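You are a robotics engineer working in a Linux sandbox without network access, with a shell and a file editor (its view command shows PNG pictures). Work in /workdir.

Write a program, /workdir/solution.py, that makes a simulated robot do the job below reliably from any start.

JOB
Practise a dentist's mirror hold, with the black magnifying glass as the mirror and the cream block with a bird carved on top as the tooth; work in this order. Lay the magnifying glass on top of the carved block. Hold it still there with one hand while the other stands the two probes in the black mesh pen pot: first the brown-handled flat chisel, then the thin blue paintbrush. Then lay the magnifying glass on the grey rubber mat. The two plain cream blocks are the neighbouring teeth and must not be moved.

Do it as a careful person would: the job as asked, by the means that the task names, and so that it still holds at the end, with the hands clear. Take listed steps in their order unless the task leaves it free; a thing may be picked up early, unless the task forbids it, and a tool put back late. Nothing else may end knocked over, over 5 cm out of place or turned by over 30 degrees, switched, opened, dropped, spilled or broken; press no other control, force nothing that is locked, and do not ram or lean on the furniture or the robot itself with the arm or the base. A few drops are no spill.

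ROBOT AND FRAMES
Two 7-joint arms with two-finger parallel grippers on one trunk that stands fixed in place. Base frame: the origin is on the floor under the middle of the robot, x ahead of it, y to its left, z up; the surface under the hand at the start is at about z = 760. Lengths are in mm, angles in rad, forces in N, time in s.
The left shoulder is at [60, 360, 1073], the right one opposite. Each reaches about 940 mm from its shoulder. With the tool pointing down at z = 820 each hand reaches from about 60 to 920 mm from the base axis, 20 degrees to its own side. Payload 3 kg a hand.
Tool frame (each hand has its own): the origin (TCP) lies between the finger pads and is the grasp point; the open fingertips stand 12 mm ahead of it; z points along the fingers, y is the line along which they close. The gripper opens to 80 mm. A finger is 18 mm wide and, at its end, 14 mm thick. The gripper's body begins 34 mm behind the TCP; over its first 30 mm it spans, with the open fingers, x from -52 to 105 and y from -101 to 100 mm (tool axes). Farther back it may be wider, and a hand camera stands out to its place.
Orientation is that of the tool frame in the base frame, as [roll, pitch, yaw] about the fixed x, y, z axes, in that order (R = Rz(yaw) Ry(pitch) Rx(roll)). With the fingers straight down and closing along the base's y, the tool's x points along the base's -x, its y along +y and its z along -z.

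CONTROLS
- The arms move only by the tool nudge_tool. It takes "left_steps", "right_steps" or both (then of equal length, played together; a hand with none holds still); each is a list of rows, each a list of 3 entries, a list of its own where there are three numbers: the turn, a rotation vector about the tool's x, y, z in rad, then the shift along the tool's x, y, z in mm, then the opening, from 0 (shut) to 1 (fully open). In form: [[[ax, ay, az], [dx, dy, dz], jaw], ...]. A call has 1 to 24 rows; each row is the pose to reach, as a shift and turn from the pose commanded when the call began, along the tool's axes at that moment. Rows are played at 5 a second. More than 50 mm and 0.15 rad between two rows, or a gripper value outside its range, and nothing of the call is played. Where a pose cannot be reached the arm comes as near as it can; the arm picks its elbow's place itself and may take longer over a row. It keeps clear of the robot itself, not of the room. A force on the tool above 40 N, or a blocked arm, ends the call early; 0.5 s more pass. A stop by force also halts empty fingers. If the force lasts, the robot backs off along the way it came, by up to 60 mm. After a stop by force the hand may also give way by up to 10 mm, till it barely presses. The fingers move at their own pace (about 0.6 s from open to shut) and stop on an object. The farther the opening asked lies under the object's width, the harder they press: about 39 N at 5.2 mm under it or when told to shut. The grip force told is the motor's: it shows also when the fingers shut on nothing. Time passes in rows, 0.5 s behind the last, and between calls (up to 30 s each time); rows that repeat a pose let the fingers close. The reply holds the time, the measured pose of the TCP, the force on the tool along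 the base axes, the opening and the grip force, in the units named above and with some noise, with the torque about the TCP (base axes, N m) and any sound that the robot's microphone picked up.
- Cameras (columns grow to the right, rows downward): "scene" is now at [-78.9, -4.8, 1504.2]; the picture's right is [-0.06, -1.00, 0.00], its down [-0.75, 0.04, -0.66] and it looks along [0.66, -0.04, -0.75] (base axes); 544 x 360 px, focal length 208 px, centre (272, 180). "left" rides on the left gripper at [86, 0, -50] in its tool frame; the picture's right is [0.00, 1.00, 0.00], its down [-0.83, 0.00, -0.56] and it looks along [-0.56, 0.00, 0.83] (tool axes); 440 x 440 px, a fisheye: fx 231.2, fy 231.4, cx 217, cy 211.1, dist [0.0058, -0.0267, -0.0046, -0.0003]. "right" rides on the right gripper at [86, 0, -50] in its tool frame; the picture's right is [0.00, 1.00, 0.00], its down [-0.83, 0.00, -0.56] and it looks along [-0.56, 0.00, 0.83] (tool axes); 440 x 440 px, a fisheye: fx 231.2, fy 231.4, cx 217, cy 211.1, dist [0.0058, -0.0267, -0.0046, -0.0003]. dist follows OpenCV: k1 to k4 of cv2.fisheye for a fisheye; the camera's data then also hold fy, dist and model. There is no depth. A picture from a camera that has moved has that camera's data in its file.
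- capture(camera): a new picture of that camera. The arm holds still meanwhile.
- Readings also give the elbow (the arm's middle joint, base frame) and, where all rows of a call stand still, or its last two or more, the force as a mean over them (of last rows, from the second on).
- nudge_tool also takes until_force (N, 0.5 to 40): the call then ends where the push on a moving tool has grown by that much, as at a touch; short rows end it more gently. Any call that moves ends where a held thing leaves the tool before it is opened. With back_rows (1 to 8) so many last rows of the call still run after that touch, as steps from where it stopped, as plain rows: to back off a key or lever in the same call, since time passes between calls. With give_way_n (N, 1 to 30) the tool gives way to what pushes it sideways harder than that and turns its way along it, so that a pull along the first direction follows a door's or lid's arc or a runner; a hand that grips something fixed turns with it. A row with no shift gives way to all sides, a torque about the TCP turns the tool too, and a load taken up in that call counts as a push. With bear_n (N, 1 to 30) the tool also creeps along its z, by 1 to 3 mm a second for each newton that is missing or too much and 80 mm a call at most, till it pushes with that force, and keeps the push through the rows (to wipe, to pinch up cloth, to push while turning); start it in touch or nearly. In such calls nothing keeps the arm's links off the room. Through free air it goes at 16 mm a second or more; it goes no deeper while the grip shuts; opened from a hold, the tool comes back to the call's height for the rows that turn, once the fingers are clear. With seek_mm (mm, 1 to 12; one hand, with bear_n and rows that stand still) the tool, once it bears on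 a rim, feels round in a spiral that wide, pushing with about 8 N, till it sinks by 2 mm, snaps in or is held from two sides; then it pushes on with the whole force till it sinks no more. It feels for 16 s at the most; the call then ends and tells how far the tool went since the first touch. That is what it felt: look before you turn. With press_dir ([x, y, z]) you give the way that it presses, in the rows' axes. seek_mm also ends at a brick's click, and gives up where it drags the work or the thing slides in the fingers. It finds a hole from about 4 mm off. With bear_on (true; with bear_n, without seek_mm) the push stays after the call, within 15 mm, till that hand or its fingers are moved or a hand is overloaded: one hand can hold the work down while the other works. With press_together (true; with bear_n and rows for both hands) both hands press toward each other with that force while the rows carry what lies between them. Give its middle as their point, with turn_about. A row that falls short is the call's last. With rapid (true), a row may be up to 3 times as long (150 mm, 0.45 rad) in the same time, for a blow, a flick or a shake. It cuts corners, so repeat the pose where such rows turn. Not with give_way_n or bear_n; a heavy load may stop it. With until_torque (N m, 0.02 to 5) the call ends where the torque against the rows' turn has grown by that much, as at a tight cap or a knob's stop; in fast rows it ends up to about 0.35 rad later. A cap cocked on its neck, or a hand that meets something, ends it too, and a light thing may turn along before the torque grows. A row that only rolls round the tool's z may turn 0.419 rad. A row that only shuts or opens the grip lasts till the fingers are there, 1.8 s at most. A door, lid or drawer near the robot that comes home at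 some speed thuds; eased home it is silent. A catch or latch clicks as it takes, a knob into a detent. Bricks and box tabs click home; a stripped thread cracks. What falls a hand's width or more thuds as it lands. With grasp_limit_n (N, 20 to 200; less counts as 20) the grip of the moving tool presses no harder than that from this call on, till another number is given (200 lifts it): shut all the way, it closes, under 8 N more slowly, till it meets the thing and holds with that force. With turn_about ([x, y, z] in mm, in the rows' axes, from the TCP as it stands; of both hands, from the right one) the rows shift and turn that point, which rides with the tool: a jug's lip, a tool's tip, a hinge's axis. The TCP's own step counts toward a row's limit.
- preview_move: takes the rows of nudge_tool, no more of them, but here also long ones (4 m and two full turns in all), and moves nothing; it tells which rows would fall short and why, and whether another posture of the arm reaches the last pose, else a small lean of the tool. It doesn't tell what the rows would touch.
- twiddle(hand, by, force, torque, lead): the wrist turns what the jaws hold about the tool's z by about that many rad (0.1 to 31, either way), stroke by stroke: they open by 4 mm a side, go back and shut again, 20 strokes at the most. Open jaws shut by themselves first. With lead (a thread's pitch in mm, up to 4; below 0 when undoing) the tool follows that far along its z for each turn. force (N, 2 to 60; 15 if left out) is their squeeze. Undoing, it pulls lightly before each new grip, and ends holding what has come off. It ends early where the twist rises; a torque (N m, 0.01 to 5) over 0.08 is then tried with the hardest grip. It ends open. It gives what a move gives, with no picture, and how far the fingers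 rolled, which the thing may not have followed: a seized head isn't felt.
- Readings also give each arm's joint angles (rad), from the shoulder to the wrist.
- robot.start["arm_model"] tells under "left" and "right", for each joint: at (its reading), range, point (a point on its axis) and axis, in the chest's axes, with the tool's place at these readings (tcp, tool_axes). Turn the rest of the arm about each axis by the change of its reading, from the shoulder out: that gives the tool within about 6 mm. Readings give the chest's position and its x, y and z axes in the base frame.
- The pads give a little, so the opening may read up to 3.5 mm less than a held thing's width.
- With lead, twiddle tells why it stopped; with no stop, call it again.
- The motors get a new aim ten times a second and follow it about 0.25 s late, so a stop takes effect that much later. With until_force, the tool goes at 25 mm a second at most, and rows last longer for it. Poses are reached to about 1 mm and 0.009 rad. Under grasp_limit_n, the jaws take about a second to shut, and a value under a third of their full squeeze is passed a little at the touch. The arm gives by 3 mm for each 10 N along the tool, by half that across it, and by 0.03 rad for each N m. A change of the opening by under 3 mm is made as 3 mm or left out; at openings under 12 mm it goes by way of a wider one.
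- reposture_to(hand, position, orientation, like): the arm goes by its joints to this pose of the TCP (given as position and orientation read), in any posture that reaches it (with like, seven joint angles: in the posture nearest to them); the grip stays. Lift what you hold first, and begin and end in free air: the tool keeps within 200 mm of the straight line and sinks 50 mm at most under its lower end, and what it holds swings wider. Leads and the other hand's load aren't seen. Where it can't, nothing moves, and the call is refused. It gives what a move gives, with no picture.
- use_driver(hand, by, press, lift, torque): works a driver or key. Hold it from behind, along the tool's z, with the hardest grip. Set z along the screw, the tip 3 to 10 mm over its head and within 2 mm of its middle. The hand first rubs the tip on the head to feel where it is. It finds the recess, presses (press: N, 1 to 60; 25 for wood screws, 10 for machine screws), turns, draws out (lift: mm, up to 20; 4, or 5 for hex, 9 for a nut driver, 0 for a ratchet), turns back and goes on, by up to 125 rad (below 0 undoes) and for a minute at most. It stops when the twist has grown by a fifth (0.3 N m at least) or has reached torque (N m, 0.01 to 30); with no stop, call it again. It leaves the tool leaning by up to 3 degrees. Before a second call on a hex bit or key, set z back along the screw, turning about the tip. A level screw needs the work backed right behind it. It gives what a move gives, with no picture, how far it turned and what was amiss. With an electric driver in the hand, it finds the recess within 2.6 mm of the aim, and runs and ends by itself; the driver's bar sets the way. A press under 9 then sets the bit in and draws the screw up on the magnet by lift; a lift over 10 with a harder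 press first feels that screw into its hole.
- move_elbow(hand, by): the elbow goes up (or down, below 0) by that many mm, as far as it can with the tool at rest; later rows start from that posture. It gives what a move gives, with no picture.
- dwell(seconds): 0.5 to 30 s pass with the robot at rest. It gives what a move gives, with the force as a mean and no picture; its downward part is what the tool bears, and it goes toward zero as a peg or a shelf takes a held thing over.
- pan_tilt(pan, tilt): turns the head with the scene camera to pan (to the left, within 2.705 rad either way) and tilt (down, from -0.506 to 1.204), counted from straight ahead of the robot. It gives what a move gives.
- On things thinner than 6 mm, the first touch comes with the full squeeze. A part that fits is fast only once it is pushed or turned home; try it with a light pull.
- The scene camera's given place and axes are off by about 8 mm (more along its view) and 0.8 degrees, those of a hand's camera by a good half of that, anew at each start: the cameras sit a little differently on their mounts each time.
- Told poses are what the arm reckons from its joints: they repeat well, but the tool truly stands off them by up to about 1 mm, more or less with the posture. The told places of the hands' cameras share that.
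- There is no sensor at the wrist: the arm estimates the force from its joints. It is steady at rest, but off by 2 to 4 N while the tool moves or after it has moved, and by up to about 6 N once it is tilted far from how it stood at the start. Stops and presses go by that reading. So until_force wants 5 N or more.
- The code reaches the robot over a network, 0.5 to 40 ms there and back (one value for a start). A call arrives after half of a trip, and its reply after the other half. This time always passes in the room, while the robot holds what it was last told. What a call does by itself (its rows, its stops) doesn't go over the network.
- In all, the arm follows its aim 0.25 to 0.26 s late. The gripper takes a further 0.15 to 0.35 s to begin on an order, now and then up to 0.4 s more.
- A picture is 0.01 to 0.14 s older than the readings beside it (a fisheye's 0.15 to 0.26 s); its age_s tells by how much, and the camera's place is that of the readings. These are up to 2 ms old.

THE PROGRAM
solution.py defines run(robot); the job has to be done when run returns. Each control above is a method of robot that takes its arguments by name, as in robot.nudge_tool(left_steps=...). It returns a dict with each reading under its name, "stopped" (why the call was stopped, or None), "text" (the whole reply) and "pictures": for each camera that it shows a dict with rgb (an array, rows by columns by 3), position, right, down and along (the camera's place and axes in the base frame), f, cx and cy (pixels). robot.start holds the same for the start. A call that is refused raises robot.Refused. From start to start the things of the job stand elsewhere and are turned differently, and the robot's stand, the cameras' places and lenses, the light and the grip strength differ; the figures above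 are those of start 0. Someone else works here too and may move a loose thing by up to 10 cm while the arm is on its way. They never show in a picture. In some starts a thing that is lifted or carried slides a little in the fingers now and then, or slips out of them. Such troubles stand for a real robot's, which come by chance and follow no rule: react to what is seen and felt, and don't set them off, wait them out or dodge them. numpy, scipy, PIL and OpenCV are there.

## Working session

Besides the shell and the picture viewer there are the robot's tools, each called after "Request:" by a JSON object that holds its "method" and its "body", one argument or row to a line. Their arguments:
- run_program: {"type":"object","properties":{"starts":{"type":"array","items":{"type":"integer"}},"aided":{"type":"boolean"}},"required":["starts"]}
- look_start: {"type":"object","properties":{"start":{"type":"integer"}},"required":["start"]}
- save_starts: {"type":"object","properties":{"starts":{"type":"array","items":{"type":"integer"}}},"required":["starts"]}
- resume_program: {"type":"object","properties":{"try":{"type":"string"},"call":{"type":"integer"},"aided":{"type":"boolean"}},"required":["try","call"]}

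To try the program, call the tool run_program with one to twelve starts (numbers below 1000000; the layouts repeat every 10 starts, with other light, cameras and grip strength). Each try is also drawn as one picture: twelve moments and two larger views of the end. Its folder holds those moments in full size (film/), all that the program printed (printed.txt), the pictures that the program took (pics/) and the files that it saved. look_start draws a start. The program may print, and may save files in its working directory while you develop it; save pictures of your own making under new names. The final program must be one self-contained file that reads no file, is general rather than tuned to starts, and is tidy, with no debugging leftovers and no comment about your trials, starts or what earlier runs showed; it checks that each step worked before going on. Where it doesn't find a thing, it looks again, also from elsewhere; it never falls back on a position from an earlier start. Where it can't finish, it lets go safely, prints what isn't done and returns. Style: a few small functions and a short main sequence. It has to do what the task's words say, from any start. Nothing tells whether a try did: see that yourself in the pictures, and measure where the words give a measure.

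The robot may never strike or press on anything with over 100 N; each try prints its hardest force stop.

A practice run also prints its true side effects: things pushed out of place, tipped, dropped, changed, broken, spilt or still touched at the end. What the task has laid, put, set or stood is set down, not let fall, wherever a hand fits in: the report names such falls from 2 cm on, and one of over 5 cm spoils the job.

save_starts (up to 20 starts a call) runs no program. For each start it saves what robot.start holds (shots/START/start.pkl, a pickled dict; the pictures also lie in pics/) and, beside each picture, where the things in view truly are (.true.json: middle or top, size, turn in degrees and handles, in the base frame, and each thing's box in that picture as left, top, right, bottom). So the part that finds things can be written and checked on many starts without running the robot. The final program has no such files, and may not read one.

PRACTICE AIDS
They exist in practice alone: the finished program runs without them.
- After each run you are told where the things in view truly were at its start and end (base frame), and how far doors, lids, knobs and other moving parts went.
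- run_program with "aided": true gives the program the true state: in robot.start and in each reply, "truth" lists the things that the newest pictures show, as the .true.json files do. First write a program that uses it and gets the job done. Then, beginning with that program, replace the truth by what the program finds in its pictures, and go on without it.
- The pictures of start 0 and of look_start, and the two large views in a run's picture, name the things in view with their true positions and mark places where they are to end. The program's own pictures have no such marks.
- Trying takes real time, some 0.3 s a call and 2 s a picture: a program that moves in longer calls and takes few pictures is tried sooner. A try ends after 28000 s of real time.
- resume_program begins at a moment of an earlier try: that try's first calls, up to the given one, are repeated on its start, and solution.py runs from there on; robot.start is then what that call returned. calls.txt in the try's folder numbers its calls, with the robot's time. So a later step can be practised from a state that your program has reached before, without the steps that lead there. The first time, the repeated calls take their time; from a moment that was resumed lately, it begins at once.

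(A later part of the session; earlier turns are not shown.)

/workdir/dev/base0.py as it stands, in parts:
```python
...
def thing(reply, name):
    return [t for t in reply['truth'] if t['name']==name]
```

```bash
cd /workdir && cp dev/p_motion.py dev/old_motion.py && cp dev/p_view.py dev/old_view.py && cat > dev/p_motion.py <<'E'
"""Dentist's mirror hold: the right hand lays and holds the magnifying glass, the left stands the probes.

Lengths are in mm. A thing's pose is that of its middle, with x toward the lens, the blade or the bristles.
"""
from collections import namedtuple
from itertools import combinations, product

import cv2
import numpy as np
from scipy.optimize import least_squares
from scipy.spatial import cKDTree
from scipy.spatial.transform import Rotation, Slerp

DESK = 760.0
DEG = np.pi / 180


class Failed(Exception):
    """A step that could not be brought off."""


class Dropped(Failed):
    """The held thing has left the fingers."""


# Geometry

def frame(position, turn=np.eye(3)):
    pose = np.eye(4)
    pose[:3, :3], pose[:3, 3] = turn, position
    return pose


def turned(x, y, z, yaw=0.0, dip=0.0):
    return frame([x, y, z], Rotation.from_euler("ZY", [yaw, dip], degrees=True).as_matrix())


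def hand_pose(position, heading, lean=0.0):
    """Fingers down, with the camera facing `heading`; `lean` points the fingers that way too."""
    return turned(*position, heading, 180 - lean)


def yaw_of(pose):
    return np.arctan2(pose[1, 0], pose[0, 0]) / DEG


def raised(pose, height):
    return frame(pose[:3, 3] + [0, 0, height], pose[:3, :3])


def place(pose, points):
    return np.asarray(points, float) @ pose[:3, :3].T + pose[:3, 3]


def apart(one, two):
    """How far two poses differ, a degree counting as a millimetre."""
    step = np.linalg.inv(one) @ two
    return np.hypot(np.linalg.norm(step[:3, 3]), Rotation.from_matrix(step[:3, :3]).magnitude() / DEG)


def box(xs, ys, zs, step=8):
    """Points on the faces of a box."""
    axes = [np.linspace(a, b, int((b - a) / step) + 2) for a, b in (xs, ys, zs)]
    points = np.stack(np.meshgrid(*axes), -1).reshape(-1, 3)
    return points[((points == points.min(0)) | (points == points.max(0))).any(1)]


def tube(radius, zs, x=0.0):
    return np.array([[x + radius * np.cos(a), radius * np.sin(a), z] for a in np.linspace(0, 2 * np.pi, 32)
                     for z in np.linspace(*zs, int((zs[1] - zs[0]) / 8) + 2)])


def fingers(opening):
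    one = np.vstack([box((-9, 9), (0, 14), (-8, 12)), box((-10, 10), (8, 27), (-34, -8))]) + [0, opening / 2, 0]
    return np.array([one, one * [1, -1, 1]])


PALM = np.vstack([box((-23, 23), (-101, 101), (-100, -34), 12), box((-53, -23), (-19, 19), (-82, -42)),
                  place(turned(95, 0, -63, dip=-34), box(*[(-16, 16)] * 3)), tube(46, (-250, -100))[::3]])
SHAPES = {"tooth": box((-45, 45), (-45, 45), (-31, 31)), "pot": tube(40, (-49, 49)),
          "mat": box((-75, 75), (-75, 75), (-1.5, 1.5), 200),
          "glass": np.vstack([tube(41, (-9, 9), 54), box((-95, 12), (-11, 11), (-9, 9))]),
          "chisel": np.vstack([box((-75, 33), (-9, 9), (-10.5, 10.5)), box((33, 75), (-6, 6), (-2, 2))]),
          "brush": box((-112, 112), (-3, 3), (-4.5, 4.5))}
HALF = {name: shape.max(0) for name, shape in SHAPES.items()}


# Arms

class Arm:
    """One arm: its readings, its kinematics and its moves."""

    def __init__(self, robot, side):
        self.robot, self.side, self.sign = robot, side, 1 if side == "left" else -1
        self.reply, self.opening, self.mount = robot.start, 80, np.eye(4)
        self.holds, self.held = None, None
        model = robot.start["arm_model"][side]
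        chest = frame(robot.start["chest position"], np.array(robot.start["chest axes"]).T)
        self.at, self.limits = np.array(model["at"]), np.array(model["range"])
        self.points = place(chest, model["point"])
        self.axes = np.array(model["axis"]) @ chest[:3, :3].T
        self.axes /= np.linalg.norm(self.axes, axis=1, keepdims=True)
        self.tool = chest @ frame(model["tcp"], Rotation.from_matrix(np.array(model["tool_axes"]).T).as_matrix())

    def read(self, name):
        return np.array(self.reply[f"{self.side}_{name}"], float)

    @property
    def pose(self):
        return frame(self.read("position"), Rotation.from_euler("xyz", self.read("orientation")).as_matrix())

    def body(self, opening):
        """Points on the hand and on what it holds, in the tool frame."""
        return np.vstack([PALM, *fingers(opening)] + ([place(self.held, SHAPES[self.holds])] if self.holds else []))

    def forward(self, joints):
        """Tool poses, joint points and joint axes for rows of joint angles."""
        motion = np.tile(np.eye(4), (len(joints), 1, 1))
        points, axes = [], []
        for point, axis, angle in zip(self.points, self.axes, (joints - self.at).T):
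            points.append(motion[:, :3, :3] @ point + motion[:, :3, 3])
            axes.append(motion[:, :3, :3] @ axis)
            step = np.tile(np.eye(4), (len(joints), 1, 1))
            step[:, :3, :3] = Rotation.from_rotvec(angle[:, None] * axis).as_matrix()
            step[:, :3, 3] = point - step[:, :3, :3] @ point
            motion = motion @ step
        return motion @ self.tool, np.stack(points, 1), np.stack(axes, 1)

    def solve(self, goals, joints):
        """Elbow-up joint angles for the goals, and how strained each posture is (inf: out of reach)."""
        low, high = self.limits.T
        for turn in range(60):
            poses, points, axes = self.forward(joints)
            twist = Rotation.from_matrix(goals[:, :3, :3] @ poses[:, :3, :3].transpose(0, 2, 1)).as_rotvec()
            miss = np.hstack([(goals[:, :3, 3] - poses[:, :3, 3]) / 400, twist])
            jacobian = np.concatenate([np.cross(axes, poses[:, None, :3, 3] - points) / 400, axes], 2)
            inverse = jacobian @ np.linalg.inv(jacobian.transpose(0, 2, 1) @ jacobian + 1e-3 * np.eye(6))
            crowding = np.maximum(low + 0.35 - joints, 0) - np.maximum(joints - high + 0.35, 0)
            ease = (crowding - joints * [0, 0, 0.15, 0, 0, 0, 0]) * (turn < 52)
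            step = ease + np.einsum("nij,nj->ni", inverse, miss - np.einsum("nij,ni->nj", jacobian, ease))
            joints = np.clip(joints + step / np.maximum(1, 3 * np.abs(step).max(1, keepdims=True)), low, high)
        strain = (30 * (crowding ** 2).sum(1) + (np.maximum(1250 - points[:, 3, 2], 0) / 100) ** 2
                  + 4 * np.maximum(np.abs(joints[:, 4]) - 1.5, 0))
        fits = (np.abs(miss).max(1) < 0.005) & (np.minimum(joints - low, high - joints).min(1) > 0.04)
        return joints, np.where(fits, strain, np.inf)

    def bones(self, joints):
        """Points along the forearm and the wrist."""
        poses, points, _ = self.forward(joints)
        chain = np.stack([points[:, 3], points[:, 4], *(poses[:, :3, 3] - d * poses[:, :3, 2] for d in (207, 120))], 1)
        return np.concatenate([chain[:, :-1] * (1 - k) + chain[:, 1:] * k for k in np.linspace(0, 1, 6)], 1)

    def postures(self, goals, hovers, other):
        """Up to three postures over each goal, one for each way of winding the wrist, and their costs."""
        bearing = -self.sign * np.arctan2(*(goals[0, :2, 3] - self.points[0, :2])[::-1])
        seeds = np.tile([[bearing, 0.3, 0, 2.5, 0, 0.9, roll] for roll in (-2.8, -0.8, 1.2)], (len(goals), 1))
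        down, strain = self.solve(np.repeat(goals, 3, 0), seeds)
        up, strain_up = self.solve(np.repeat(hovers, 3, 0), down)
        column = [[*self.points[0, :2], z] for z in np.arange(DESK, self.points[0, 2] + 40, 40)]
        fixed = cKDTree(np.vstack([other.bones(other.read("joint angles")[None])[0], column]))
        room = fixed.query(np.concatenate([self.bones(down), self.bones(up)], 1))[0].min(1)
        return up, (strain + strain_up + (np.maximum(200 - room, 0) / 30) ** 2 + np.abs(up - down).max(1) ** 2
                    + 0.15 * np.abs(up - self.read("joint angles")).sum(1))

    def sweep(self, joints):
        """The poses that the tool passes when the joints turn evenly to a posture."""
        start = self.solve(self.pose[None], self.read("joint angles")[None])[0][0]
        return self.forward(np.linspace(start, joints, 18))[0]

    def rows(self, poses):
        rows, last = [], np.zeros(3)
        for step in np.linalg.inv(self.pose) @ np.array(poses):
            turn = Rotation.from_matrix(step[:3, :3]).as_rotvec()
            if np.linalg.norm(turn - last) > np.pi:
                turn *= 1 - 2 * np.pi / np.linalg.norm(turn)
            rows.append([turn.tolist(), step[:3, 3].tolist(), self.opening / 80])
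            last = turn
        return {f"{self.side}_steps": rows}

    def can(self, poses):
        return "short" not in self.robot.preview_move(**self.rows(poses))["text"]

    def play(self, poses, **options):
        self.reply = self.robot.nudge_tool(**self.rows(poses), **options)
        if self.holds and self.read("gripper_width") < 2:
            raise Dropped(f"the {self.holds} slipped from the fingers")
        return not self.reply["stopped"] and "out of reach" not in self.reply["text"]

    def move(self, *poses, pace=36, **options):
        """Moves through the poses at `pace` mm a row; False where the move was stopped."""
        poses = np.array([self.pose, *poses])
        turns = Rotation.from_matrix(poses[:, :3, :3])
        legs = np.maximum(np.linalg.norm(np.diff(poses[:, :3, 3], axis=0), axis=1) / pace,
                          (turns[:-1].inv() * turns[1:]).magnitude() / 0.12)
        marks = np.cumsum([0, *(legs + 1e-3)])
        times = np.linspace(0, marks[-1], int(marks[-1]) + 2)[1:]
        path = [frame([np.interp(t, marks, axis) for axis in poses[:, :3, 3].T], turn)
                for t, turn in zip(times, Slerp(marks, turns)(times).as_matrix())]
        return all(self.play(path[first:first + 24], **options) for first in range(0, len(path), 24))

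    def lower(self, goal, pace=5):
        """Sinks gently to the goal and returns by how much a touch, felt twice, kept it higher."""
        if not self.move(goal, pace=pace, until_force=6) and self.pose[2, 3] > goal[2, 3] + 12:
            self.move(raised(self.pose, 6))
            self.move(goal, pace=2, until_force=7)
        return self.pose[2, 3] - goal[2, 3]

    def grip(self, opening):
        self.opening, self.holds = opening, None
        self.play([self.pose] * 2)

    def picture(self):
        """A picture from the settled hand, and the parts of the hand that stand in it."""
        self.reply = self.robot.dwell(seconds=0.5)
        parts = [*fingers(self.read("gripper_width"))] + [box((-20, 20), (y, y + 26), (-70, -39)) for y in range(-104, 104, 26)]
        return self.robot.capture(camera=self.side)["pictures"][self.side], [place(self.pose, part) for part in parts]
E
cat > dev/p_job.py <<'E'


# The job

Grasp = namedtuple("Grasp", "places toward leans skews camera opening")
GRASPS = {"glass": Grasp((-3, -12), 1, (10, 0, 20, -10, -20, -28), (0, -12, 12), (0, 2), 46),
          "hold": Grasp((-66, -56), 1, (10, 20, 0, -10), (0,), (0, 3), 54),
          "chisel": Grasp((-52, -46), 1, (25, 33, 15, 5), (0, -12, 12, -24, 24), (4, 0), 50),
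          "brush": Grasp((46, 33, 18), -1, (25, 33, 15, 5, -5), (0, -12, 12, -24, 24), (4, 0), 40)}
LOOKOUTS = (((430, 170, 310), -63, -11), ((440, 400, 320), 46, -29), ((560, 250, 240), 0, -40), ((470, 380, 340), 0, -14))


def grasps(pose, name, style):
    """(cost, tool pose, where the fingers will turn the thing to) for the ways of gripping a lying thing."""
    options = []
    for along, side, lean, skew in product(style.places, (1, -1), style.leans, style.skews):
        tool = hand_pose(place(pose, [along, 0, 0]), yaw_of(pose) + skew + 90 - 90 * side * style.toward, side * lean)
        floor = max(DESK, tool[2, 3] - HALF[name][2])
        cost = abs(along - style.places[0]) / 12 + ((lean - style.leans[0]) / 15) ** 2 + (skew / 16) ** 2
        options.append((cost + style.camera[side < 0], raised(tool, floor + 0.7 - place(tool, fingers(0)[0])[:, 2].min()),
                        turned(along, 0, 0, skew) @ turned(-along, 0, 0)))
    return options


def berths(name, target, pose, arm):
    """(cost, pose) for the ways in which a thing may come to rest on or in its target."""
    x, y, z = pose[:3, 3]
    if target == "tooth":
        return [(abs(yaw - 90) / 25, turned(x, y, z + 38.5, yaw) @ turned(-27, 0, 0)) for yaw in range(30, 151, 15)]
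    if target == "mat":
        return [(3 - 3 * np.cos((yaw + 40) * DEG), turned(x, y, z + 10.5, yaw) @ turned(-4, 0, 0))
                for yaw in yaw_of(pose) + 45 + 90 * np.arange(4)]
    if target == "pot":
        end = GRASPS[name].toward
        feet = [(0, 0)] if name == "chisel" else tube(20, (0, 0))[:62:8, :2]
        return [(cost, turned(x + dx, y + dy, z - 46, yaw, end * dip) @ turned(-end * HALF[name][0], 0, 0))
                for (dx, dy), yaw, (cost, dip) in product(feet, range(0, 360, 20), ((0, 78), (1.5, 86)))]
    return [(np.hypot(ahead - x, side - y) / 100 + abs(turn) / 100, turned(ahead, side, DESK + HALF[name][2], yaw_of(pose) + turn))
            for ahead, side, turn in product((360, 410), (-120, -50, 20, 50, 120), range(-60, 61, 30))]


class Job:
    """What is known about the desk, and the steps that are carried out on it."""

    def __init__(self, robot):
        self.left, self.right = Arm(robot, "left"), Arm(robot, "right")
        self.things, self.clutter = {}, np.empty((0, 3))
        self.random = np.random.default_rng(0)

    def other(self, arm):
        return self.right if arm is self.left else self.left

    def obstacles(self, *but):
        return np.vstack([self.clutter] + [place(pose, SHAPES[name]) for name, pose in self.things.items() if name not in but])

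    def plan(self, arm, options, *but, opening=80, vary=0.0):
        """The cheapest option whose pose is clear of everything and within reach, and the way to a place over it."""
        body, standing = arm.body(opening), self.obstacles(*but)
        tree, everything = cKDTree(standing), cKDTree(np.vstack([standing, place(self.other(arm).pose, PALM)]))

        def aloft(pose):
            pose = raised(pose, max(0, DESK + 105 - place(pose, body)[:, 2].min()))
            while tree.query(place(pose, body), distance_upper_bound=40)[0].min() < 40:
                pose = raised(pose, 12)
            return pose

        def hover(pose):
            out = pose[:2, 3] - arm.points[0, :2]
            return aloft(turned(*out * 0.7 * max(0, 320 / np.linalg.norm(out) - 1), 0) @ pose)

        def gap(pose):
            points = np.vstack([place(raised(pose, height), body) for height in (0, 40, 80)])
            return min(everything.query(points, distance_upper_bound=30)[0].min(), place(pose, PALM)[:, 2].min() - DESK + 8, 30)

        gaps = np.array([gap(option[1]) for option in options])
        costs = [option[0] for option in options] + ((30 - gaps) / 8) ** 2 + self.random.uniform(0, vary, len(gaps))
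        best = [k for k in np.argsort(costs) if gaps[k] > 6][:120]
        if best:
            hovers = np.array([hover(options[k][1]) for k in best])
            joints, totals = arm.postures(np.array([options[k][1] for k in best]), hovers, self.other(arm))
            totals += np.repeat(costs[best], 3)
            for n in [n for n in np.argsort(totals)[:24] if np.isfinite(totals[n])]:
                option = options[best[n // 3]]
                route = [aloft(pose) for pose in arm.sweep(joints[n])] + [hovers[n // 3]]
                self.note = totals[n], gaps[best[n // 3]], option[0]
                if arm.can(route + [raised(option[1], 35), option[1]]):
                    return option, route
        raise Failed(f"the {arm.side} hand finds no clear pose within its reach")

    def go(self, arm, options, *but, **wishes):
        """Travels to a place over the best option; None if the arm was stopped on its way."""
        option, route = self.plan(arm, options, *but, **wishes)
        return option if arm.move(*route) else None

    def park(self, arm):
        (x, y, z), heading, lean = LOOKOUTS[-1]
        self.go(arm, [(0, hand_pose((x, arm.sign * y, DESK + z), heading, lean))], arm.holds)

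    def overlook(self, arm, point, height, vary=0.0):
        """Brings the hand's camera over a point."""
        options = []
        for heading, back in product(range(0, 360, 30), (30, 100, 170)):
            eye = place(turned(*point[:2], DESK + height, heading), [-back, 0, 0])
            options.append((back / 60, hand_pose(eye, heading, np.arctan2(back, height) / DEG - 30) @ turned(-86, 0, 50)))
        return self.go(arm, options, arm.holds, vary=vary)

    def take(self, arm, name, style, vary=0.0):
        """Grips a thing, looking again on the way down; False if it was not where it had been seen."""
        seen = self.things[name]
        option = self.go(arm, grasps(seen, name, style), name, opening=style.opening, vary=vary)
        if not option:
            return False
        grasp = np.linalg.inv(seen) @ option[1]
        for height in (40, 6, 0):
            if not self.look(arm, name) or apart(self.things[name], seen) > 15:
                return False
            goal = raised(self.things[name] @ grasp, height)
            arm.opening = style.opening if height < 40 else 80
            if not (arm.move(goal) if height == 40 else arm.lower(goal, 5 if height else 1.5) < 4):
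                return False
        arm.grip(0)
        if not HALF[name][2] < arm.read("gripper_width") < 3.2 * HALF[name][2]:
            arm.grip(style.opening)
            return False
        arm.holds, arm.held = name, np.linalg.inv(arm.pose) @ self.things[name] @ option[2]
        arm.held[1, 3] = 0
        return True

    def put(self, arm, target, vary=0.0):
        """Sets the held thing down on its target and lets go; False if either has shifted or something is in the way."""
        name, held, seen = arm.holds, arm.held, self.things[target or arm.holds]
        options = [(cost, pose @ np.linalg.inv(held), pose) for cost, pose in berths(name, target, seen, arm)]
        option = self.go(arm, options, name, opening=GRASPS[name].opening, vary=vary, onto=target != "pot" and target)
        if not option:
            return False
        berth = np.linalg.inv(seen) @ option[2]
        for height in (110, 60, 10, -6) if target == "pot" else (30, 8, -5):
            there = self.check(arm, target)
            now = self.things[target] if target else seen
            goal = now @ berth @ np.linalg.inv(arm.held)
            if not there or apart(now, seen) > 15 or apart(arm.held, held) > 15:
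                return False
            if arm.lower(raised(goal, height), 5 if height > 0 else 1.5) > 2:
                break
        if arm.pose[2, 3] > goal[2, 3] + 15:
            return False
        self.things[name] = arm.pose @ arm.held
        self.let_go(arm)
        return True

    def let_go(self, arm):
        arm.grip(min(80, arm.read("gripper_width") + 30))
        arm.move(arm.pose @ turned(0, 0, -25), arm.pose @ turned(0, 0, -60), pace=20)
        arm.grip(80)

    def pick(self, arm, name, style):
        for attempt in range(8):
            if self.take(arm, name, style, attempt / 2):
                return
            arm.move(raised(arm.pose, 40))
            arm.grip(80)
            self.seek(arm, name)
        raise Failed(f"the {name} could not be gripped")

    def carry(self, arm, target):
        arm.move(raised(arm.pose, 30), raised(arm.pose, 60), pace=20)
        self.check(arm, None)
        for attempt in range(6):
            if self.put(arm, target, attempt / 2):
                return
            arm.move(raised(arm.pose, 30))
            if target:
                self.seek(arm, target)
        raise Failed(f"the {arm.holds} could not be set down")

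    def bring(self, arm, name, target):
        """Brings a thing to its target, and does so again until it is seen to rest there."""
        for _ in range(6):
            self.pick(arm, name, GRASPS[name])
            try:
                self.carry(arm, target)
                if target is None:
                    return self.seek(arm, name)
            except Dropped:
                self.things[name] = turned(*(arm.pose @ arm.held)[:2, 3], DESK + HALF[name][2])
                arm.grip(80)
            self.seek(arm, name)
            if target and self.rests(name, target):
                return
        raise Failed(f"the {name} does not stay on the {target}")

    def rests(self, name, target):
        pose, base = self.things[name], self.things[target]
        if target == "pot":
            return abs(pose[2, 0]) > 0.6
        x, y, z = place(np.linalg.inv(base) @ pose, [15, 0, 0])
        return max(abs(x), abs(y)) < {"tooth": 30, "mat": 40}[target] and z > HALF[target][2] and abs(pose[2, 0]) < 0.2

    def ensure_reach(self, arm, name):
        """Has the other hand lay a thing nearer the middle if this one cannot grip it where it is."""
        try:
            self.plan(arm, grasps(self.things[name], name, GRASPS[name]), name, opening=GRASPS[name].opening)
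        except Failed:
            self.bring(self.other(arm), name, None)
            self.park(self.other(arm))
E
python - <<'E'
s=open('/workdir/dev/p_job.py').read()
s=s.replace("def plan(self, arm, options, *but, opening=80, vary=0.0):","def plan(self, arm, options, skip, onto=None, opening=80, vary=0.0):")
s=s.replace("""        body, standing = arm.body(opening), self.obstacles(*but)
        tree, everything = cKDTree(standing), cKDTree(np.vstack([standing, place(self.other(arm).pose, PALM)]))
""","""        body, tree = arm.body(opening), cKDTree(self.obstacles(skip))
        everything = cKDTree(np.vstack([self.obstacles(skip, onto), place(self.other(arm).pose, PALM)]))
""")
s=s.replace("""    def go(self, arm, options, *but, **wishes):""","""    def go(self, arm, options, skip, **wishes):""").replace("self.plan(arm, options, *but, **wishes)","self.plan(arm, options, skip, **wishes)")
s=s.replace("option = self.go(arm, grasps(seen, name, style), name, opening=style.opening, vary=vary)","""under = "tooth" if seen[2, 3] > DESK + 60 else "mat"
        option = self.go(arm, grasps(seen, name, style), name, onto=under, opening=style.opening, vary=vary)""")
open('/workdir/dev/p_job.py','w').write(s)
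E
cat > dev/p_truth.py <<'E'

import pickle
KEY={'magnifying glass':'glass','carved bird block':'tooth','flat chisel':'chisel','pen pot':'pot','art brush':'brush','rubber carving mat':'mat','plain basswood block':'block'}
LOG=[]; STATE={}
def truepose(t,name,near=None):
    C=[turned(*t['centre'],t['yaw'],s*t['tilt']) for s in (1,-1)]
    if name in('pot','mat','tooth','block'): return turned(*t['centre'],t['yaw'])
    if t['tilt']>170 or t['tilt']<3: return turned(*t['centre'],t['yaw'])
    if near is None: return C[name=='brush']
    return min(C,key=lambda c:np.abs(c[:3,0]-near[:3,0]).sum())
_picture=Arm.picture
def picture(arm):
    cap=arm.robot.capture
    class Spy:
        def __getattr__(s,k): return getattr(STATE['robot'],k)
        def capture(s,camera): STATE['r']=STATE['robot'].capture(camera=camera); return STATE['r']
    arm.robot=Spy(); pic,parts=_picture(arm); arm.robot=STATE['robot']; j=STATE['job']
    import sys; f=sys._getframe(1); st=[]
    while f and f.f_code.co_name!='run':
        if f.f_code.co_name in('take','put','carry','seek','survey'): st.append(f.f_code.co_name+':'+str(f.f_locals.get('name',arm.holds))+':'+str(f.f_locals.get('target',''))+':'+str(f.f_locals.get('height','')))
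        f=f.f_back
    LOG.append(dict(tag=st[0] if st else '',cam=arm.side,pic=pic,truth=STATE['r'].get('truth',[]),pose=arm.pose,width=float(arm.read('gripper_width')),holds=arm.holds,held=arm.held,things=dict(j.things),time=arm.reply['time']))
    return pic,parts
Arm.picture=picture
_play=Arm.play
def play(arm,poses,**o):
    try: ok=_play(arm,poses,**o)
    except Dropped as e: print('   DROPPED',e,arm.reply['time'],arm.pose[:3,3].round()); raise
    if not ok and 'as much as was asked' not in str(arm.reply['stopped']): print('   !! stop',arm.side,arm.reply['time'],str(arm.reply['stopped'])[:110],'reach' if 'out of reach' in arm.reply['text'] else '',arm.pose[:3,3].round())
    return ok
Arm.play=play
def traced(name):
    f=getattr(Job,name)
    def g(s,arm,*a,**k):
        r=f(s,arm,*a,**k); print(name,arm.side,[x for x in a if isinstance(x,str)],r,'t',arm.reply['time'],'w',arm.read('gripper_width'),'plan',np.round(s.note,1)); return r
    setattr(Job,name,g)
traced('take'); traced('put')
def seen(name): return [t for t in LOG[-1]['truth'] if KEY.get(t['name'])==name]
E
cat > dev/p_oracle.py <<'E'
def look(s,arm,name,snap=True):
    if snap: arm.picture()
    t=seen(name)
    if not t: print('   not seen',name,LOG[-1]['tag']); return False
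    P=truepose(t[0],name,s.things.get(name))
    if name in s.things and apart(P,s.things[name])>8: print('   moved',name,LOG[-1]['tag'],s.things[name][:3,3].round(),t[0]['centre'],t[0]['yaw'],t[0]['tilt'])
    s.things[name]=P; return True
def check(s,arm,target):
    arm.picture()
    if target: look(s,arm,target,False)
    t=seen(arm.holds)
    if t:
        P=np.linalg.inv(arm.pose)@truepose(t[0],arm.holds,arm.pose@arm.held); H=arm.held.copy()
        ax=P[:3,0]*[1,0,1]; ax/=np.linalg.norm(ax); H[:3,0]=ax; H[:3,1]=[0,np.sign(H[1,1]),0]; H[:3,2]=np.cross(ax,H[:3,1]); H[:3,3]=P[:3,3]*[1,0,1]
        if apart(H,arm.held)>3: print('   slid',arm.holds,LOG[-1]['tag'],(np.linalg.inv(arm.held)@H)[:3,3].round(1),round(apart(H,arm.held),1)); arm.held=H
    return True
def seek(s,arm,name):
    for height in (250,330):
        s.overlook(arm,s.things[name][:3,3],height,vary=(height-250)/20); ok=look(s,arm,name)
def survey(s):
    for arm in (s.left,s.right):
        for (x,y,z),h,l in LOOKOUTS:
            arm.move(hand_pose((x,arm.sign*y,DESK+z),arm.sign*h,l),pace=45); arm.picture()
            for n in SHAPES:
                if seen(n): s.things[n]=truepose(seen(n)[0],n)
            if len(seen('block'))==2: s.clutter=np.vstack([place(truepose(t,'block'),SHAPES['tooth']) for t in seen('block')])
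Job.look,Job.check,Job.seek,Job.survey=look,check,seek,survey
def run(robot):
    job=Job(robot); STATE.update(robot=robot,job=job); left,right=job.left,job.right
    try:
        job.survey()
        for arm,name in ((left,'brush'),(left,'chisel'),(right,'glass')): job.ensure_reach(arm,name)
        job.bring(right,'glass','tooth')
        job.pick(right,'glass',GRASPS['hold'])
        for name in ('chisel','brush'): job.bring(left,name,'pot')
        job.park(left); job.let_go(right)
        job.bring(right,'glass','mat'); job.park(right); print('DONE')
    except (Failed,robot.Refused) as e: print('FAILED',repr(e))
    finally:
        pickle.dump(LOG,open('log.pkl','wb')); print('.'*1500)
E
cat dev/p_motion.py dev/p_job.py dev/p_truth.py dev/p_oracle.py > solution.py; python -c "import solution"
```

```text
(no output)
```

Request:
{"method": "run_program", "body": {
  "starts": [10,11],
  "aided": true
}}

```text
start 10: the program ran to its end; ended at 282 s after 255 calls; force stops 0; side effects: none; picture: runs/011_start10/film.png
truly, at the start (base frame, mm): magnifying glass middle [379.0, -279.0, 769.0], turned 96.0 degrees; carved bird block middle [433.0, -74.0, 791.0], turned -70.0 degrees; flat chisel middle [509.0, 71.0, 771.0], turned -25.0 degrees; pen pot middle [419.0, 201.0, 809.0], turned -170.0 degrees; art brush middle [210.0, 317.0, 765.0], turned -97.0 degrees; rubber carving mat middle [530.0, -285.0, 761.0], turned -87.0 degrees; plain basswood block middle [680.0, 50.0, 791.0], turned -90.0 degrees; plain basswood block middle [592.0, -141.0, 791.0], turned -21.0 degrees; sanding block middle [515.0, 385.0, 775.0], turned -10.0 degrees; amplifier power switch middle [629.0, -439.0, 823.0], turned to -22.0 degrees (shut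 -22.0, open 22.0); eraser middle [680.0, -330.0, 766.0], turned -70.0 degrees; pencil middle [736.0, -220.0, 764.0], turned -87.0 degrees; alt key middle [740.0, 322.0, 776.0], slid to -0.0 (shut 0.0, open 3.0); function key middle [727.0, 342.0, 776.0], slid to -0.0 (shut 0.0, open 3.0); control key middle [715.0, 362.0, 776.0], slid to -0.0 (shut 0.0, open 3.0); space bar middle [779.0, 262.0, 776.0], slid to -0.0 (shut 0.0, open 3.0)
truly, at the end (base frame, mm): magnifying glass middle [527.0, -288.0, 772.0], turned 48.0 degrees; carved bird block middle [433.0, -74.0, 791.0], turned -70.0 degrees; flat chisel middle [401.0, 208.0, 837.0], turned -24.0 degrees; pen pot middle [419.0, 201.0, 809.0], turned -169.0 degrees; art brush middle [403.0, 176.0, 857.0], turned -125.0 degrees; rubber carving mat middle [530.0, -285.0, 761.0], turned -87.0 degrees; plain basswood block middle [680.0, 50.0, 791.0], turned -90.0 degrees; plain basswood block middle [592.0, -141.0, 791.0], turned -21.0 degrees; sanding block middle [515.0, 385.0, 775.0], turned -10.0 degrees; source knob middle [632.0, -489.0, 822.0], turned to 0.0 degrees (shut 0.0, open 70.0); volume knob middle [635.0, -545.0, 822.0], turned to 0.0 degrees (shut 0.0, open 270.0); wide gouge middle [490.0, 555.0, 776.0], turned -88.0 degrees; narrow gouge middle [532.0, 555.0, 776.0], turned -92.0 degrees; amplifier middle [650.0, -500.0, 787.0], turned -90.0 degrees; tool tray middle [535.0, 555.0, 771.0], turned -90.0 degrees; eraser middle [680.0, -330.0, 766.0], turned -70.0 degrees
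truly, parts that move: amplifier power switch turns from -22 (shut) to 22 (open) degrees: -22 at the start, -22 to -22 on the way, -22 at the end; alt key slides from 0 (shut) to 3 (open) mm: -0 at the start, -0 to -0 on the way, -0 at the end; function key slides from 0 (shut) to 3 (open) mm: -0 at the start, -0 to -0 on the way, -0 at the end; control key slides from 0 (shut) to 3 (open) mm: -0 at the start, -0 to -0 on the way, -0 at the end; space bar slides from 0 (shut) to 3 (open) mm: -0 at the start, -0 to -0 on the way, -0 at the end; shift key slides from 0 (shut) to 3 (open) mm: -0 at the start, -0 to -0 on the way, -0 at the end; letter z key slides from 0 (shut) to 3 (open) mm: -0 at the start, -0 to -0 on the way, -0 at the end; letter x key slides from 0 (shut) to 3 (open) mm: -0 at the start, -0 to -0 on the way, -0 at the end
take right ['brush'] True t 48.0 w 6.4 plan [ 1.7 30.   0.6]
   slid brush carry:brush:None: [-0.7  0.   0.5] 3.1
   slid brush put:brush:None:30 [-0.   0.   0.1] 4.9
put right [] True t 68.8 w 80.0 plan [ 6.9 18.4  3.4]
take right ['glass'] True t 93.9 w 16.8 plan [ 3.4 27.4  1. ]
put right ['tooth'] True t 110.8 w 80.0 plan [ 0.4 30.   0. ]
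take right ['glass'] True t 129.2 w 24.4 plan [ 0.6 30.   0. ]
take left ['chisel'] True t 146.4 w 20.4 plan [ 7.5 12.1  1.5]
put left ['pot'] True t 169.8 w 80.0 plan [ 6.  14.1  1.5]
   moved chisel seek:chisel::250 [414. 202. 838.] [401.0, 208.0, 837.0] -25.0 75
take left ['brush'] True t 194.9 w 6.8 plan [ 2.8 20.9  0.3]
put left ['pot'] True t 221.9 w 80.0 plan [ 7.  13.2  1.5]
   moved brush seek:brush::250 [430. 185. 877.] [403.0, 176.0, 857.0] -125.0 54
take right ['glass'] True t 252.3 w 16.6 plan [ 0.2 30.   0. ]
put right ['mat'] True t 270.8 w 79.6 plan [ 3.8 24.1  2.9]
DONE
............................................................................................................................................................................................................................................................................................................................................................................................................................................................................................................................................................................................................................................................................................................................................................................................................................................................................................................................................................................................................................................................................................................................................................................................................................................................................................................................................................................................................................................................................................................................................................

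start 11: the program ran to its end; ended at 255 s after 225 calls; force stops 0; side effects: none; picture: runs/011_start11/film.png
truly, at the start (base frame, mm): magnifying glass middle [353.0, -448.0, 769.0], turned -32.0 degrees; carved bird block middle [516.0, -146.0, 791.0], turned -6.0 degrees; flat chisel middle [559.0, 71.0, 771.0], turned -25.0 degrees; pen pot middle [393.0, 207.0, 809.0], turned 57.0 degrees; art brush middle [292.0, -51.0, 765.0], turned 60.0 degrees; rubber carving mat middle [565.0, -314.0, 761.0], turned 81.0 degrees; plain basswood block middle [730.0, 50.0, 791.0], turned -90.0 degrees; plain basswood block middle [698.0, -139.0, 791.0], turned -16.0 degrees; source knob middle [682.0, -489.0, 822.0], turned to 0.0 degrees (shut 0.0, open 70.0)
truly, at the end (base frame, mm): magnifying glass middle [562.0, -316.0, 772.0], turned 36.0 degrees; carved bird block middle [516.0, -146.0, 791.0], turned -6.0 degrees; flat chisel middle [378.0, 218.0, 836.0], turned -42.0 degrees; pen pot middle [393.0, 208.0, 809.0], turned 57.0 degrees; art brush middle [392.0, 178.0, 857.0], turned -95.0 degrees; rubber carving mat middle [565.0, -314.0, 761.0], turned 81.0 degrees; plain basswood block middle [730.0, 50.0, 791.0], turned -90.0 degrees; plain basswood block middle [698.0, -139.0, 791.0], turned -16.0 degrees; sanding block middle [565.0, 385.0, 775.0], turned -10.0 degrees; source knob middle [682.0, -489.0, 822.0], turned to 0.0 degrees (shut 0.0, open 70.0); wide gouge middle [540.0, 555.0, 776.0], turned -88.0 degrees; narrow gouge middle [582.0, 555.0, 776.0], turned -92.0 degrees; volume knob middle [685.0, -545.0, 822.0], turned to 0.0 degrees (shut 0.0, open 270.0); tool tray middle [585.0, 555.0, 771.0], turned -90.0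 degrees; amplifier middle [700.0, -500.0, 787.0], turned -90.0 degrees; speaker plug middle [727.0, -552.0, 826.0], turned -90.0 degrees
truly, parts that move: source knob turns from 0 (shut) to 70 (open) degrees: 0 at the start, 0 to 0 on the way, 0 at the end; control key slides from 0 (shut) to 3 (open) mm: -0 at the start, -0 to -0 on the way, -0 at the end; function key slides from 0 (shut) to 3 (open) mm: -0 at the start, -0 to -0 on the way, -0 at the end; alt key slides from 0 (shut) to 3 (open) mm: -0 at the start, -0 to -0 on the way, -0 at the end; shift key slides from 0 (shut) to 3 (open) mm: -0 at the start, -0 to -0 on the way, -0 at the end; letter x key slides from 0 (shut) to 3 (open) mm: -0 at the start, -0 to -0 on the way, -0 at the end; letter c key slides from 0 (shut) to 3 (open) mm: -0 at the start, -0 to -0 on the way, -0 at the end; space bar slides from 0 (shut) to 3 (open) mm: -0 at the start, -0 to -0 on the way, -0 at the end
take right ['glass'] True t 42.3 w 16.8 plan [ 4.4 30.   1.8]
   DROPPED the glass slipped from the fingers 43.5 [ 351. -446.  834.]
   moved glass seek:glass::250 [ 354. -448.  769.] [349.0, -446.0, 769.0] -31.0 0
take right ['glass'] True t 63.2 w 16.8 plan [ 4.6 30.   1.8]
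put right ['tooth'] True t 83.2 w 79.8 plan [ 0.5 30.   0. ]
take right ['glass'] True t 101.9 w 24.4 plan [ 0.6 30.   0. ]
take left ['chisel'] True t 118.5 w 20.6 plan [ 1.3 30.   0. ]
put left ['pot'] True t 141.7 w 79.5 plan [ 4.4 17.8  1.5]
   moved chisel seek:chisel::250 [389. 210. 839.] [379.0, 219.0, 836.0] -43.0 73
take left ['brush'] True t 165.4 w 6.7 plan [ 0.6 30.   0. ]
   slid brush put:brush:pot:110 [-2.3  0.   1.7] 5.0
put left ['pot'] True t 192.9 w 79.8 plan [7.6 9.4 0. ]
   moved brush seek:brush::250 [410. 185. 875.] [392.0, 178.0, 857.0] -95.0 63
take right ['glass'] True t 222.9 w 16.8 plan [ 0.1 30.   0. ]
put right ['mat'] True t 242.1 w 80.0 plan [ 2.5 30.   2.3]
DONE
............................................................................................................................................................................................................................................................................................................................................................................................................................................................................................................................................................................................................................................................................................................................................................................................................................................................................................................................................................................................................................................................................................................................................................................................................................................................................................................................................................................................................................................................................................................................................................
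```

```bash
cd /workdir && for r in runs/011*; do echo $r; grep -v '^\.\.\.' $r/printed.txt | cut -c1-160; done
```

```text
runs/011_start10
take right ['brush'] True t 48.0 w 6.4 plan [ 1.7 30.   0.6]
   slid brush carry:brush:None: [-0.7  0.   0.5] 3.1
   slid brush put:brush:None:30 [-0.   0.   0.1] 4.9
put right [] True t 68.8 w 80.0 plan [ 6.9 18.4  3.4]
take right ['glass'] True t 93.9 w 16.8 plan [ 3.4 27.4  1. ]
put right ['tooth'] True t 110.8 w 80.0 plan [ 0.4 30.   0. ]
take right ['glass'] True t 129.2 w 24.4 plan [ 0.6 30.   0. ]
take left ['chisel'] True t 146.4 w 20.4 plan [ 7.5 12.1  1.5]
put left ['pot'] True t 169.8 w 80.0 plan [ 6.  14.1  1.5]
   moved chisel seek:chisel::250 [414. 202. 838.] [401.0, 208.0, 837.0] -25.0 75
take left ['brush'] True t 194.9 w 6.8 plan [ 2.8 20.9  0.3]
put left ['pot'] True t 221.9 w 80.0 plan [ 7.  13.2  1.5]
   moved brush seek:brush::250 [430. 185. 877.] [403.0, 176.0, 857.0] -125.0 54
take right ['glass'] True t 252.3 w 16.6 plan [ 0.2 30.   0. ]
put right ['mat'] True t 270.8 w 79.6 plan [ 3.8 24.1  2.9]
DONE
runs/011_start11
take right ['glass'] True t 42.3 w 16.8 plan [ 4.4 30.   1.8]
   DROPPED the glass slipped from the fingers 43.5 [ 351. -446.  834.]
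   moved glass seek:glass::250 [ 354. -448.  769.] [349.0, -446.0, 769.0] -31.0 0
take right ['glass'] True t 63.2 w 16.8 plan [ 4.6 30.   1.8]
put right ['tooth'] True t 83.2 w 79.8 plan [ 0.5 30.   0. ]
take right ['glass'] True t 101.9 w 24.4 plan [ 0.6 30.   0. ]
take left ['chisel'] True t 118.5 w 20.6 plan [ 1.3 30.   0. ]
put left ['pot'] True t 141.7 w 79.5 plan [ 4.4 17.8  1.5]
   moved chisel seek:chisel::250 [389. 210. 839.] [379.0, 219.0, 836.0] -43.0 73
take left ['brush'] True t 165.4 w 6.7 plan [ 0.6 30.   0. ]
   slid brush put:brush:pot:110 [-2.3  0.   1.7] 5.0
put left ['pot'] True t 192.9 w 79.8 plan [7.6 9.4 0. ]
   moved brush seek:brush::250 [410. 185. 875.] [392.0, 178.0, 857.0] -95.0 63
take right ['glass'] True t 222.9 w 16.8 plan [ 0.1 30.   0. ]
put right ['mat'] True t 242.1 w 80.0 plan [ 2.5 30.   2.3]
DONE
```

Request:
{"method": "run_program", "body": {
  "starts": [12,13,14,15,16,17,18,19],
  "aided": true
}}

```text
start 12: the program ran to its end; ended at 229 s after 197 calls; force stops 0; side effects: pencil pot was pushed out of place; dust brush is still touched; magnifier is still touched; picture: runs/012_start12/film.png
truly, at the start (base frame, mm): magnifying glass middle [324.0, -206.0, 769.0], turned 103.0 degrees; carved bird block middle [568.0, -98.0, 791.0], turned 87.0 degrees; flat chisel middle [609.0, 121.0, 771.0], turned -25.0 degrees; pen pot middle [321.0, 378.0, 809.0], turned -92.0 degrees; art brush middle [449.0, 8.0, 765.0], turned 108.0 degrees; rubber carving mat middle [538.0, -284.0, 761.0], turned -82.0 degrees; plain basswood block middle [780.0, 100.0, 791.0], turned -90.0 degrees; plain basswood block middle [696.0, -92.0, 791.0], turned 23.0 degrees; amplifier power switch middle [729.0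, -389.0, 823.0], turned to -22.0 degrees (shut -22.0, open 22.0); source knob middle [732.0, -439.0, 822.0], turned to 0.0 degrees (shut 0.0, open 70.0); volume knob middle [735.0, -495.0, 822.0], turned to 0.0 degrees (shut 0.0, open 270.0); eraser middle [780.0, -280.0, 766.0], turned -70.0 degrees; amplifier middle [750.0, -450.0, 787.0], turned -90.0 degrees; sanding block middle [615.0, 435.0, 775.0], turned -10.0 degrees; speaker plug middle [777.0, -503.0, 826.0], turned -90.0 degrees; pencil middle [836.0, -171.0, 764.0], turned -87.0 degrees
truly, at the end (base frame, mm): magnifying glass middle [568.0, -121.0, 829.0], turned 90.0 degrees; carved bird block middle [568.0, -98.0, 791.0], turned 87.0 degrees; flat chisel middle [370.0, 384.0, 827.0], turned -5.0 degrees; pen pot middle [375.0, 383.0, 809.0], turned -101.0 degrees; art brush middle [368.0, 391.0, 987.0], turned -58.0 degrees; rubber carving mat middle [538.0, -284.0, 761.0], turned -82.0 degrees; plain basswood block middle [780.0, 100.0, 791.0], turned -90.0 degrees; plain basswood block middle [696.0, -92.0, 791.0], turned 23.0 degrees; pencil middle [836.0, -171.0, 764.0], turned -87.0 degrees; pencil middle [865.0, -170.0, 764.0], turned -92.0 degrees; amplifier middle [750.0, -450.0, 787.0], turned -90.0 degrees; sanding block middle [615.0, 435.0, 775.0], turned -10.0 degrees; pencil middle [894.0, -171.0, 764.0], turned -97.0 degrees; volume knob middle [735.0, -495.0, 822.0], turned to 0.0 degrees (shut 0.0, open 270.0); wide gouge middle [590.0, 605.0, 776.0], turned -88.0 degrees; top desk drawer unit drawer middle [543.0, -440.0, 503.0], slid to 0.0 (shut 0.0, open 455.0)
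truly, parts that move: amplifier power switch turns from -22 (shut) to 22 (open) degrees: -22 at the start, -22 to -22 on the way, -22 at the end; source knob turns from 0 (shut) to 70 (open) degrees: 0 at the start, 0 to 0 on the way, 0 at the end; volume knob turns from 0 (shut) to 270 (open) degrees: 0 at the start, 0 to 0 on the way, 0 at the end; control key slides from 0 (shut) to 3 (open) mm: -0 at the start, -0 to -0 on the way, -0 at the end; function key slides from 0 (shut) to 3 (open) mm: -0 at the start, -0 to -0 on the way, -0 at the end; alt key slides from 0 (shut) to 3 (open) mm: -0 at the start, -0 to -0 on the way, -0 at the end; shift key slides from 0 (shut) to 3 (open) mm: -0 at the start, -0 to -0 on the way, -0 at the end; letter z key slides from 0 (shut) to 3 (open) mm: -0 at the start, -0 to -0 on the way, -0 at the end
 30.   0. ]
take left ['chisel'] True t 95.8 w 20.4 plan [ 1.1 30.   0. ]
   slid chisel put:chisel:pot:110 [ 0.1  0.  -2.6] 3.3
put left ['pot'] True t 120.8 w 80.1 plan [ 4.4 18.4  1.5]
   moved chisel seek:chisel::250 [316. 376. 840.] [303.0, 372.0, 837.0] 14.0 75
take left ['brush'] True t 144.8 w 6.6 plan [ 2.  30.   0.6]
   DROPPED the brush slipped from the fingers 148.9 [452.  71. 884.]
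   moved brush seek:brush::250 [445.  25. 764.] [446.0, 38.0, 765.0] 90.0 36
take left ['brush'] True t 183.6 w 7.5 plan [ 1.1 30.   0. ]
   DROPPED the brush slipped from the fingers 184.9 [445.  76. 835.]
   moved brush seek:brush::250 [445.  39. 764.] [445.0, 48.0, 765.0] 91.0 36
take left ['brush'] True t 205.8 w 7.5 plan [ 0.8 30.   0. ]
   slid brush put:brush:pot:110 [-0.7  0.  -0.3] 22.1
put left ['pot'] False t 217.8 w 7.5 plan [ 7.4 12.6  1.5]
   moved pot seek:pot::250 [321. 378. 809.] [375.0, 383.0, 809.0] -101.0 0
FAILED Failed('the left hand finds no clear pose within its reach')
............................................................................................................................................................................................................................................................................................................................................................................................................................................................................................................................................................................................................................................................................................................................................................................................................................................................................................................................................................................................................................................................................................................................................................................................................................................................................................................................................................................................................................................................................................................................................................

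start 13: the program ran to its end; ended at 219 s after 201 calls; force stops 0; side effects: none; picture: runs/012_start13/film.png
truly, at the start (base frame, mm): magnifying glass middle [364.0, -72.0, 769.0], turned -22.0 degrees; carved bird block middle [570.0, -87.0, 791.0], turned -180.0 degrees; flat chisel middle [609.0, 21.0, 771.0], turned -25.0 degrees; pen pot middle [441.0, 298.0, 809.0], turned 25.0 degrees; art brush middle [391.0, 100.0, 765.0], turned -31.0 degrees; rubber carving mat middle [630.0, -335.0, 761.0], turned -87.0 degrees; plain basswood block middle [694.0, 155.0, 791.0], turned 1.0 degrees; plain basswood block middle [740.0, -202.0, 791.0], turned 175.0 degrees; amplifier power switch middle [729.0, -489.0, 823.0], turned to -22.0 degrees (shut -22.0, open 22.0); source knob middle [732.0, -539.0, 822.0], turned to 0.0 degrees (shut 0.0, open 70.0); eraser middle [780.0, -380.0, 766.0], turned -70.0 degrees; volume knob middle [735.0, -595.0, 822.0], turned to 0.0 degrees (shut 0.0, open 270.0); amplifier middle [750.0, -550.0, 787.0], turned -90.0 degrees; speaker plug middle [777.0, -603.0, 826.0], turned -90.0 degrees; pencil middle [836.0, -271.0, 764.0], turned -87.0 degrees; sanding block middle [615.0, 335.0, 775.0], turned -10.0 degrees
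truly, at the end (base frame, mm): magnifying glass middle [627.0, -338.0, 772.0], turned 48.0 degrees; carved bird block middle [570.0, -86.0, 791.0], turned -180.0 degrees; flat chisel middle [436.0, 298.0, 828.0], turned 34.0 degrees; pen pot middle [441.0, 298.0, 809.0], turned 25.0 degrees; art brush middle [423.0, 272.0, 858.0], turned -143.0 degrees; rubber carving mat middle [630.0, -335.0, 761.0], turned -87.0 degrees; plain basswood block middle [694.0, 155.0, 791.0], turned 1.0 degrees; plain basswood block middle [740.0, -202.0, 791.0], turned 175.0 degrees; sanding block middle [615.0, 335.0, 775.0], turned -10.0 degrees; wide gouge middle [590.0, 505.0, 776.0], turned -88.0 degrees; narrow gouge middle [632.0, 505.0, 776.0], turned -92.0 degrees; tool tray middle [635.0, 505.0, 771.0], turned -90.0 degrees; source knob middle [732.0, -539.0, 822.0], turned to 0.0 degrees (shut 0.0, open 70.0); volume knob middle [735.0, -595.0, 822.0], turned to 0.0 degrees (shut 0.0, open 270.0)
truly, parts that move: amplifier power switch turns from -22 (shut) to 22 (open) degrees: -22 at the start, -22 to -22 on the way, -22 at the end; source knob turns from 0 (shut) to 70 (open) degrees: 0 at the start, 0 to 0 on the way, 0 at the end; volume knob turns from 0 (shut) to 270 (open) degrees: 0 at the start, 0 to 0 on the way, 0 at the end; control key slides from 0 (shut) to 3 (open) mm: -0 at the start, -0 to -0 on the way, -0 at the end; function key slides from 0 (shut) to 3 (open) mm: -0 at the start, -0 to -0 on the way, -0 at the end; alt key slides from 0 (shut) to 3 (open) mm: -0 at the start, -0 to -0 on the way, -0 at the end; space bar slides from 0 (shut) to 3 (open) mm: -0 at the start, -0 to -0 on the way, -0 at the end; menu key slides from 0 (shut) to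 3 (open) mm: -0 at the start, -0 to -0 on the way, -0 at the end
take right ['glass'] True t 43.1 w 16.8 plan [ 0.8 30.   0. ]
put right ['tooth'] True t 61.8 w 79.9 plan [ 0.8 30.   0. ]
take right ['glass'] True t 78.2 w 24.5 plan [ 0.6 30.   0. ]
take left ['chisel'] True t 94.7 w 20.7 plan [ 4.1 21.1  0.8]
put left ['pot'] True t 118.9 w 79.7 plan [ 4.6 17.8  1.5]
   moved chisel seek:chisel::250 [437. 295. 837.] [436.0, 298.0, 828.0] 35.0 57
take left ['brush'] True t 139.2 w 6.8 plan [ 0.4 30.   0. ]
put left ['pot'] True t 165.1 w 80.1 plan [7.3 9.8 0. ]
   moved brush seek:brush::250 [440. 271. 875.] [423.0, 272.0, 858.0] -143.0 57
take right ['glass'] True t 189.9 w 17.0 plan [ 0.3 30.   0. ]
put right ['mat'] True t 209.7 w 79.9 plan [ 4.5 20.8  2.9]
DONE
............................................................................................................................................................................................................................................................................................................................................................................................................................................................................................................................................................................................................................................................................................................................................................................................................................................................................................................................................................................................................................................................................................................................................................................................................................................................................................................................................................................................................................................................................................................................................................

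start 14: the program ran to its end; ended at 224 s after 203 calls; force stops 0; side effects: none; picture: runs/012_start14/film.png
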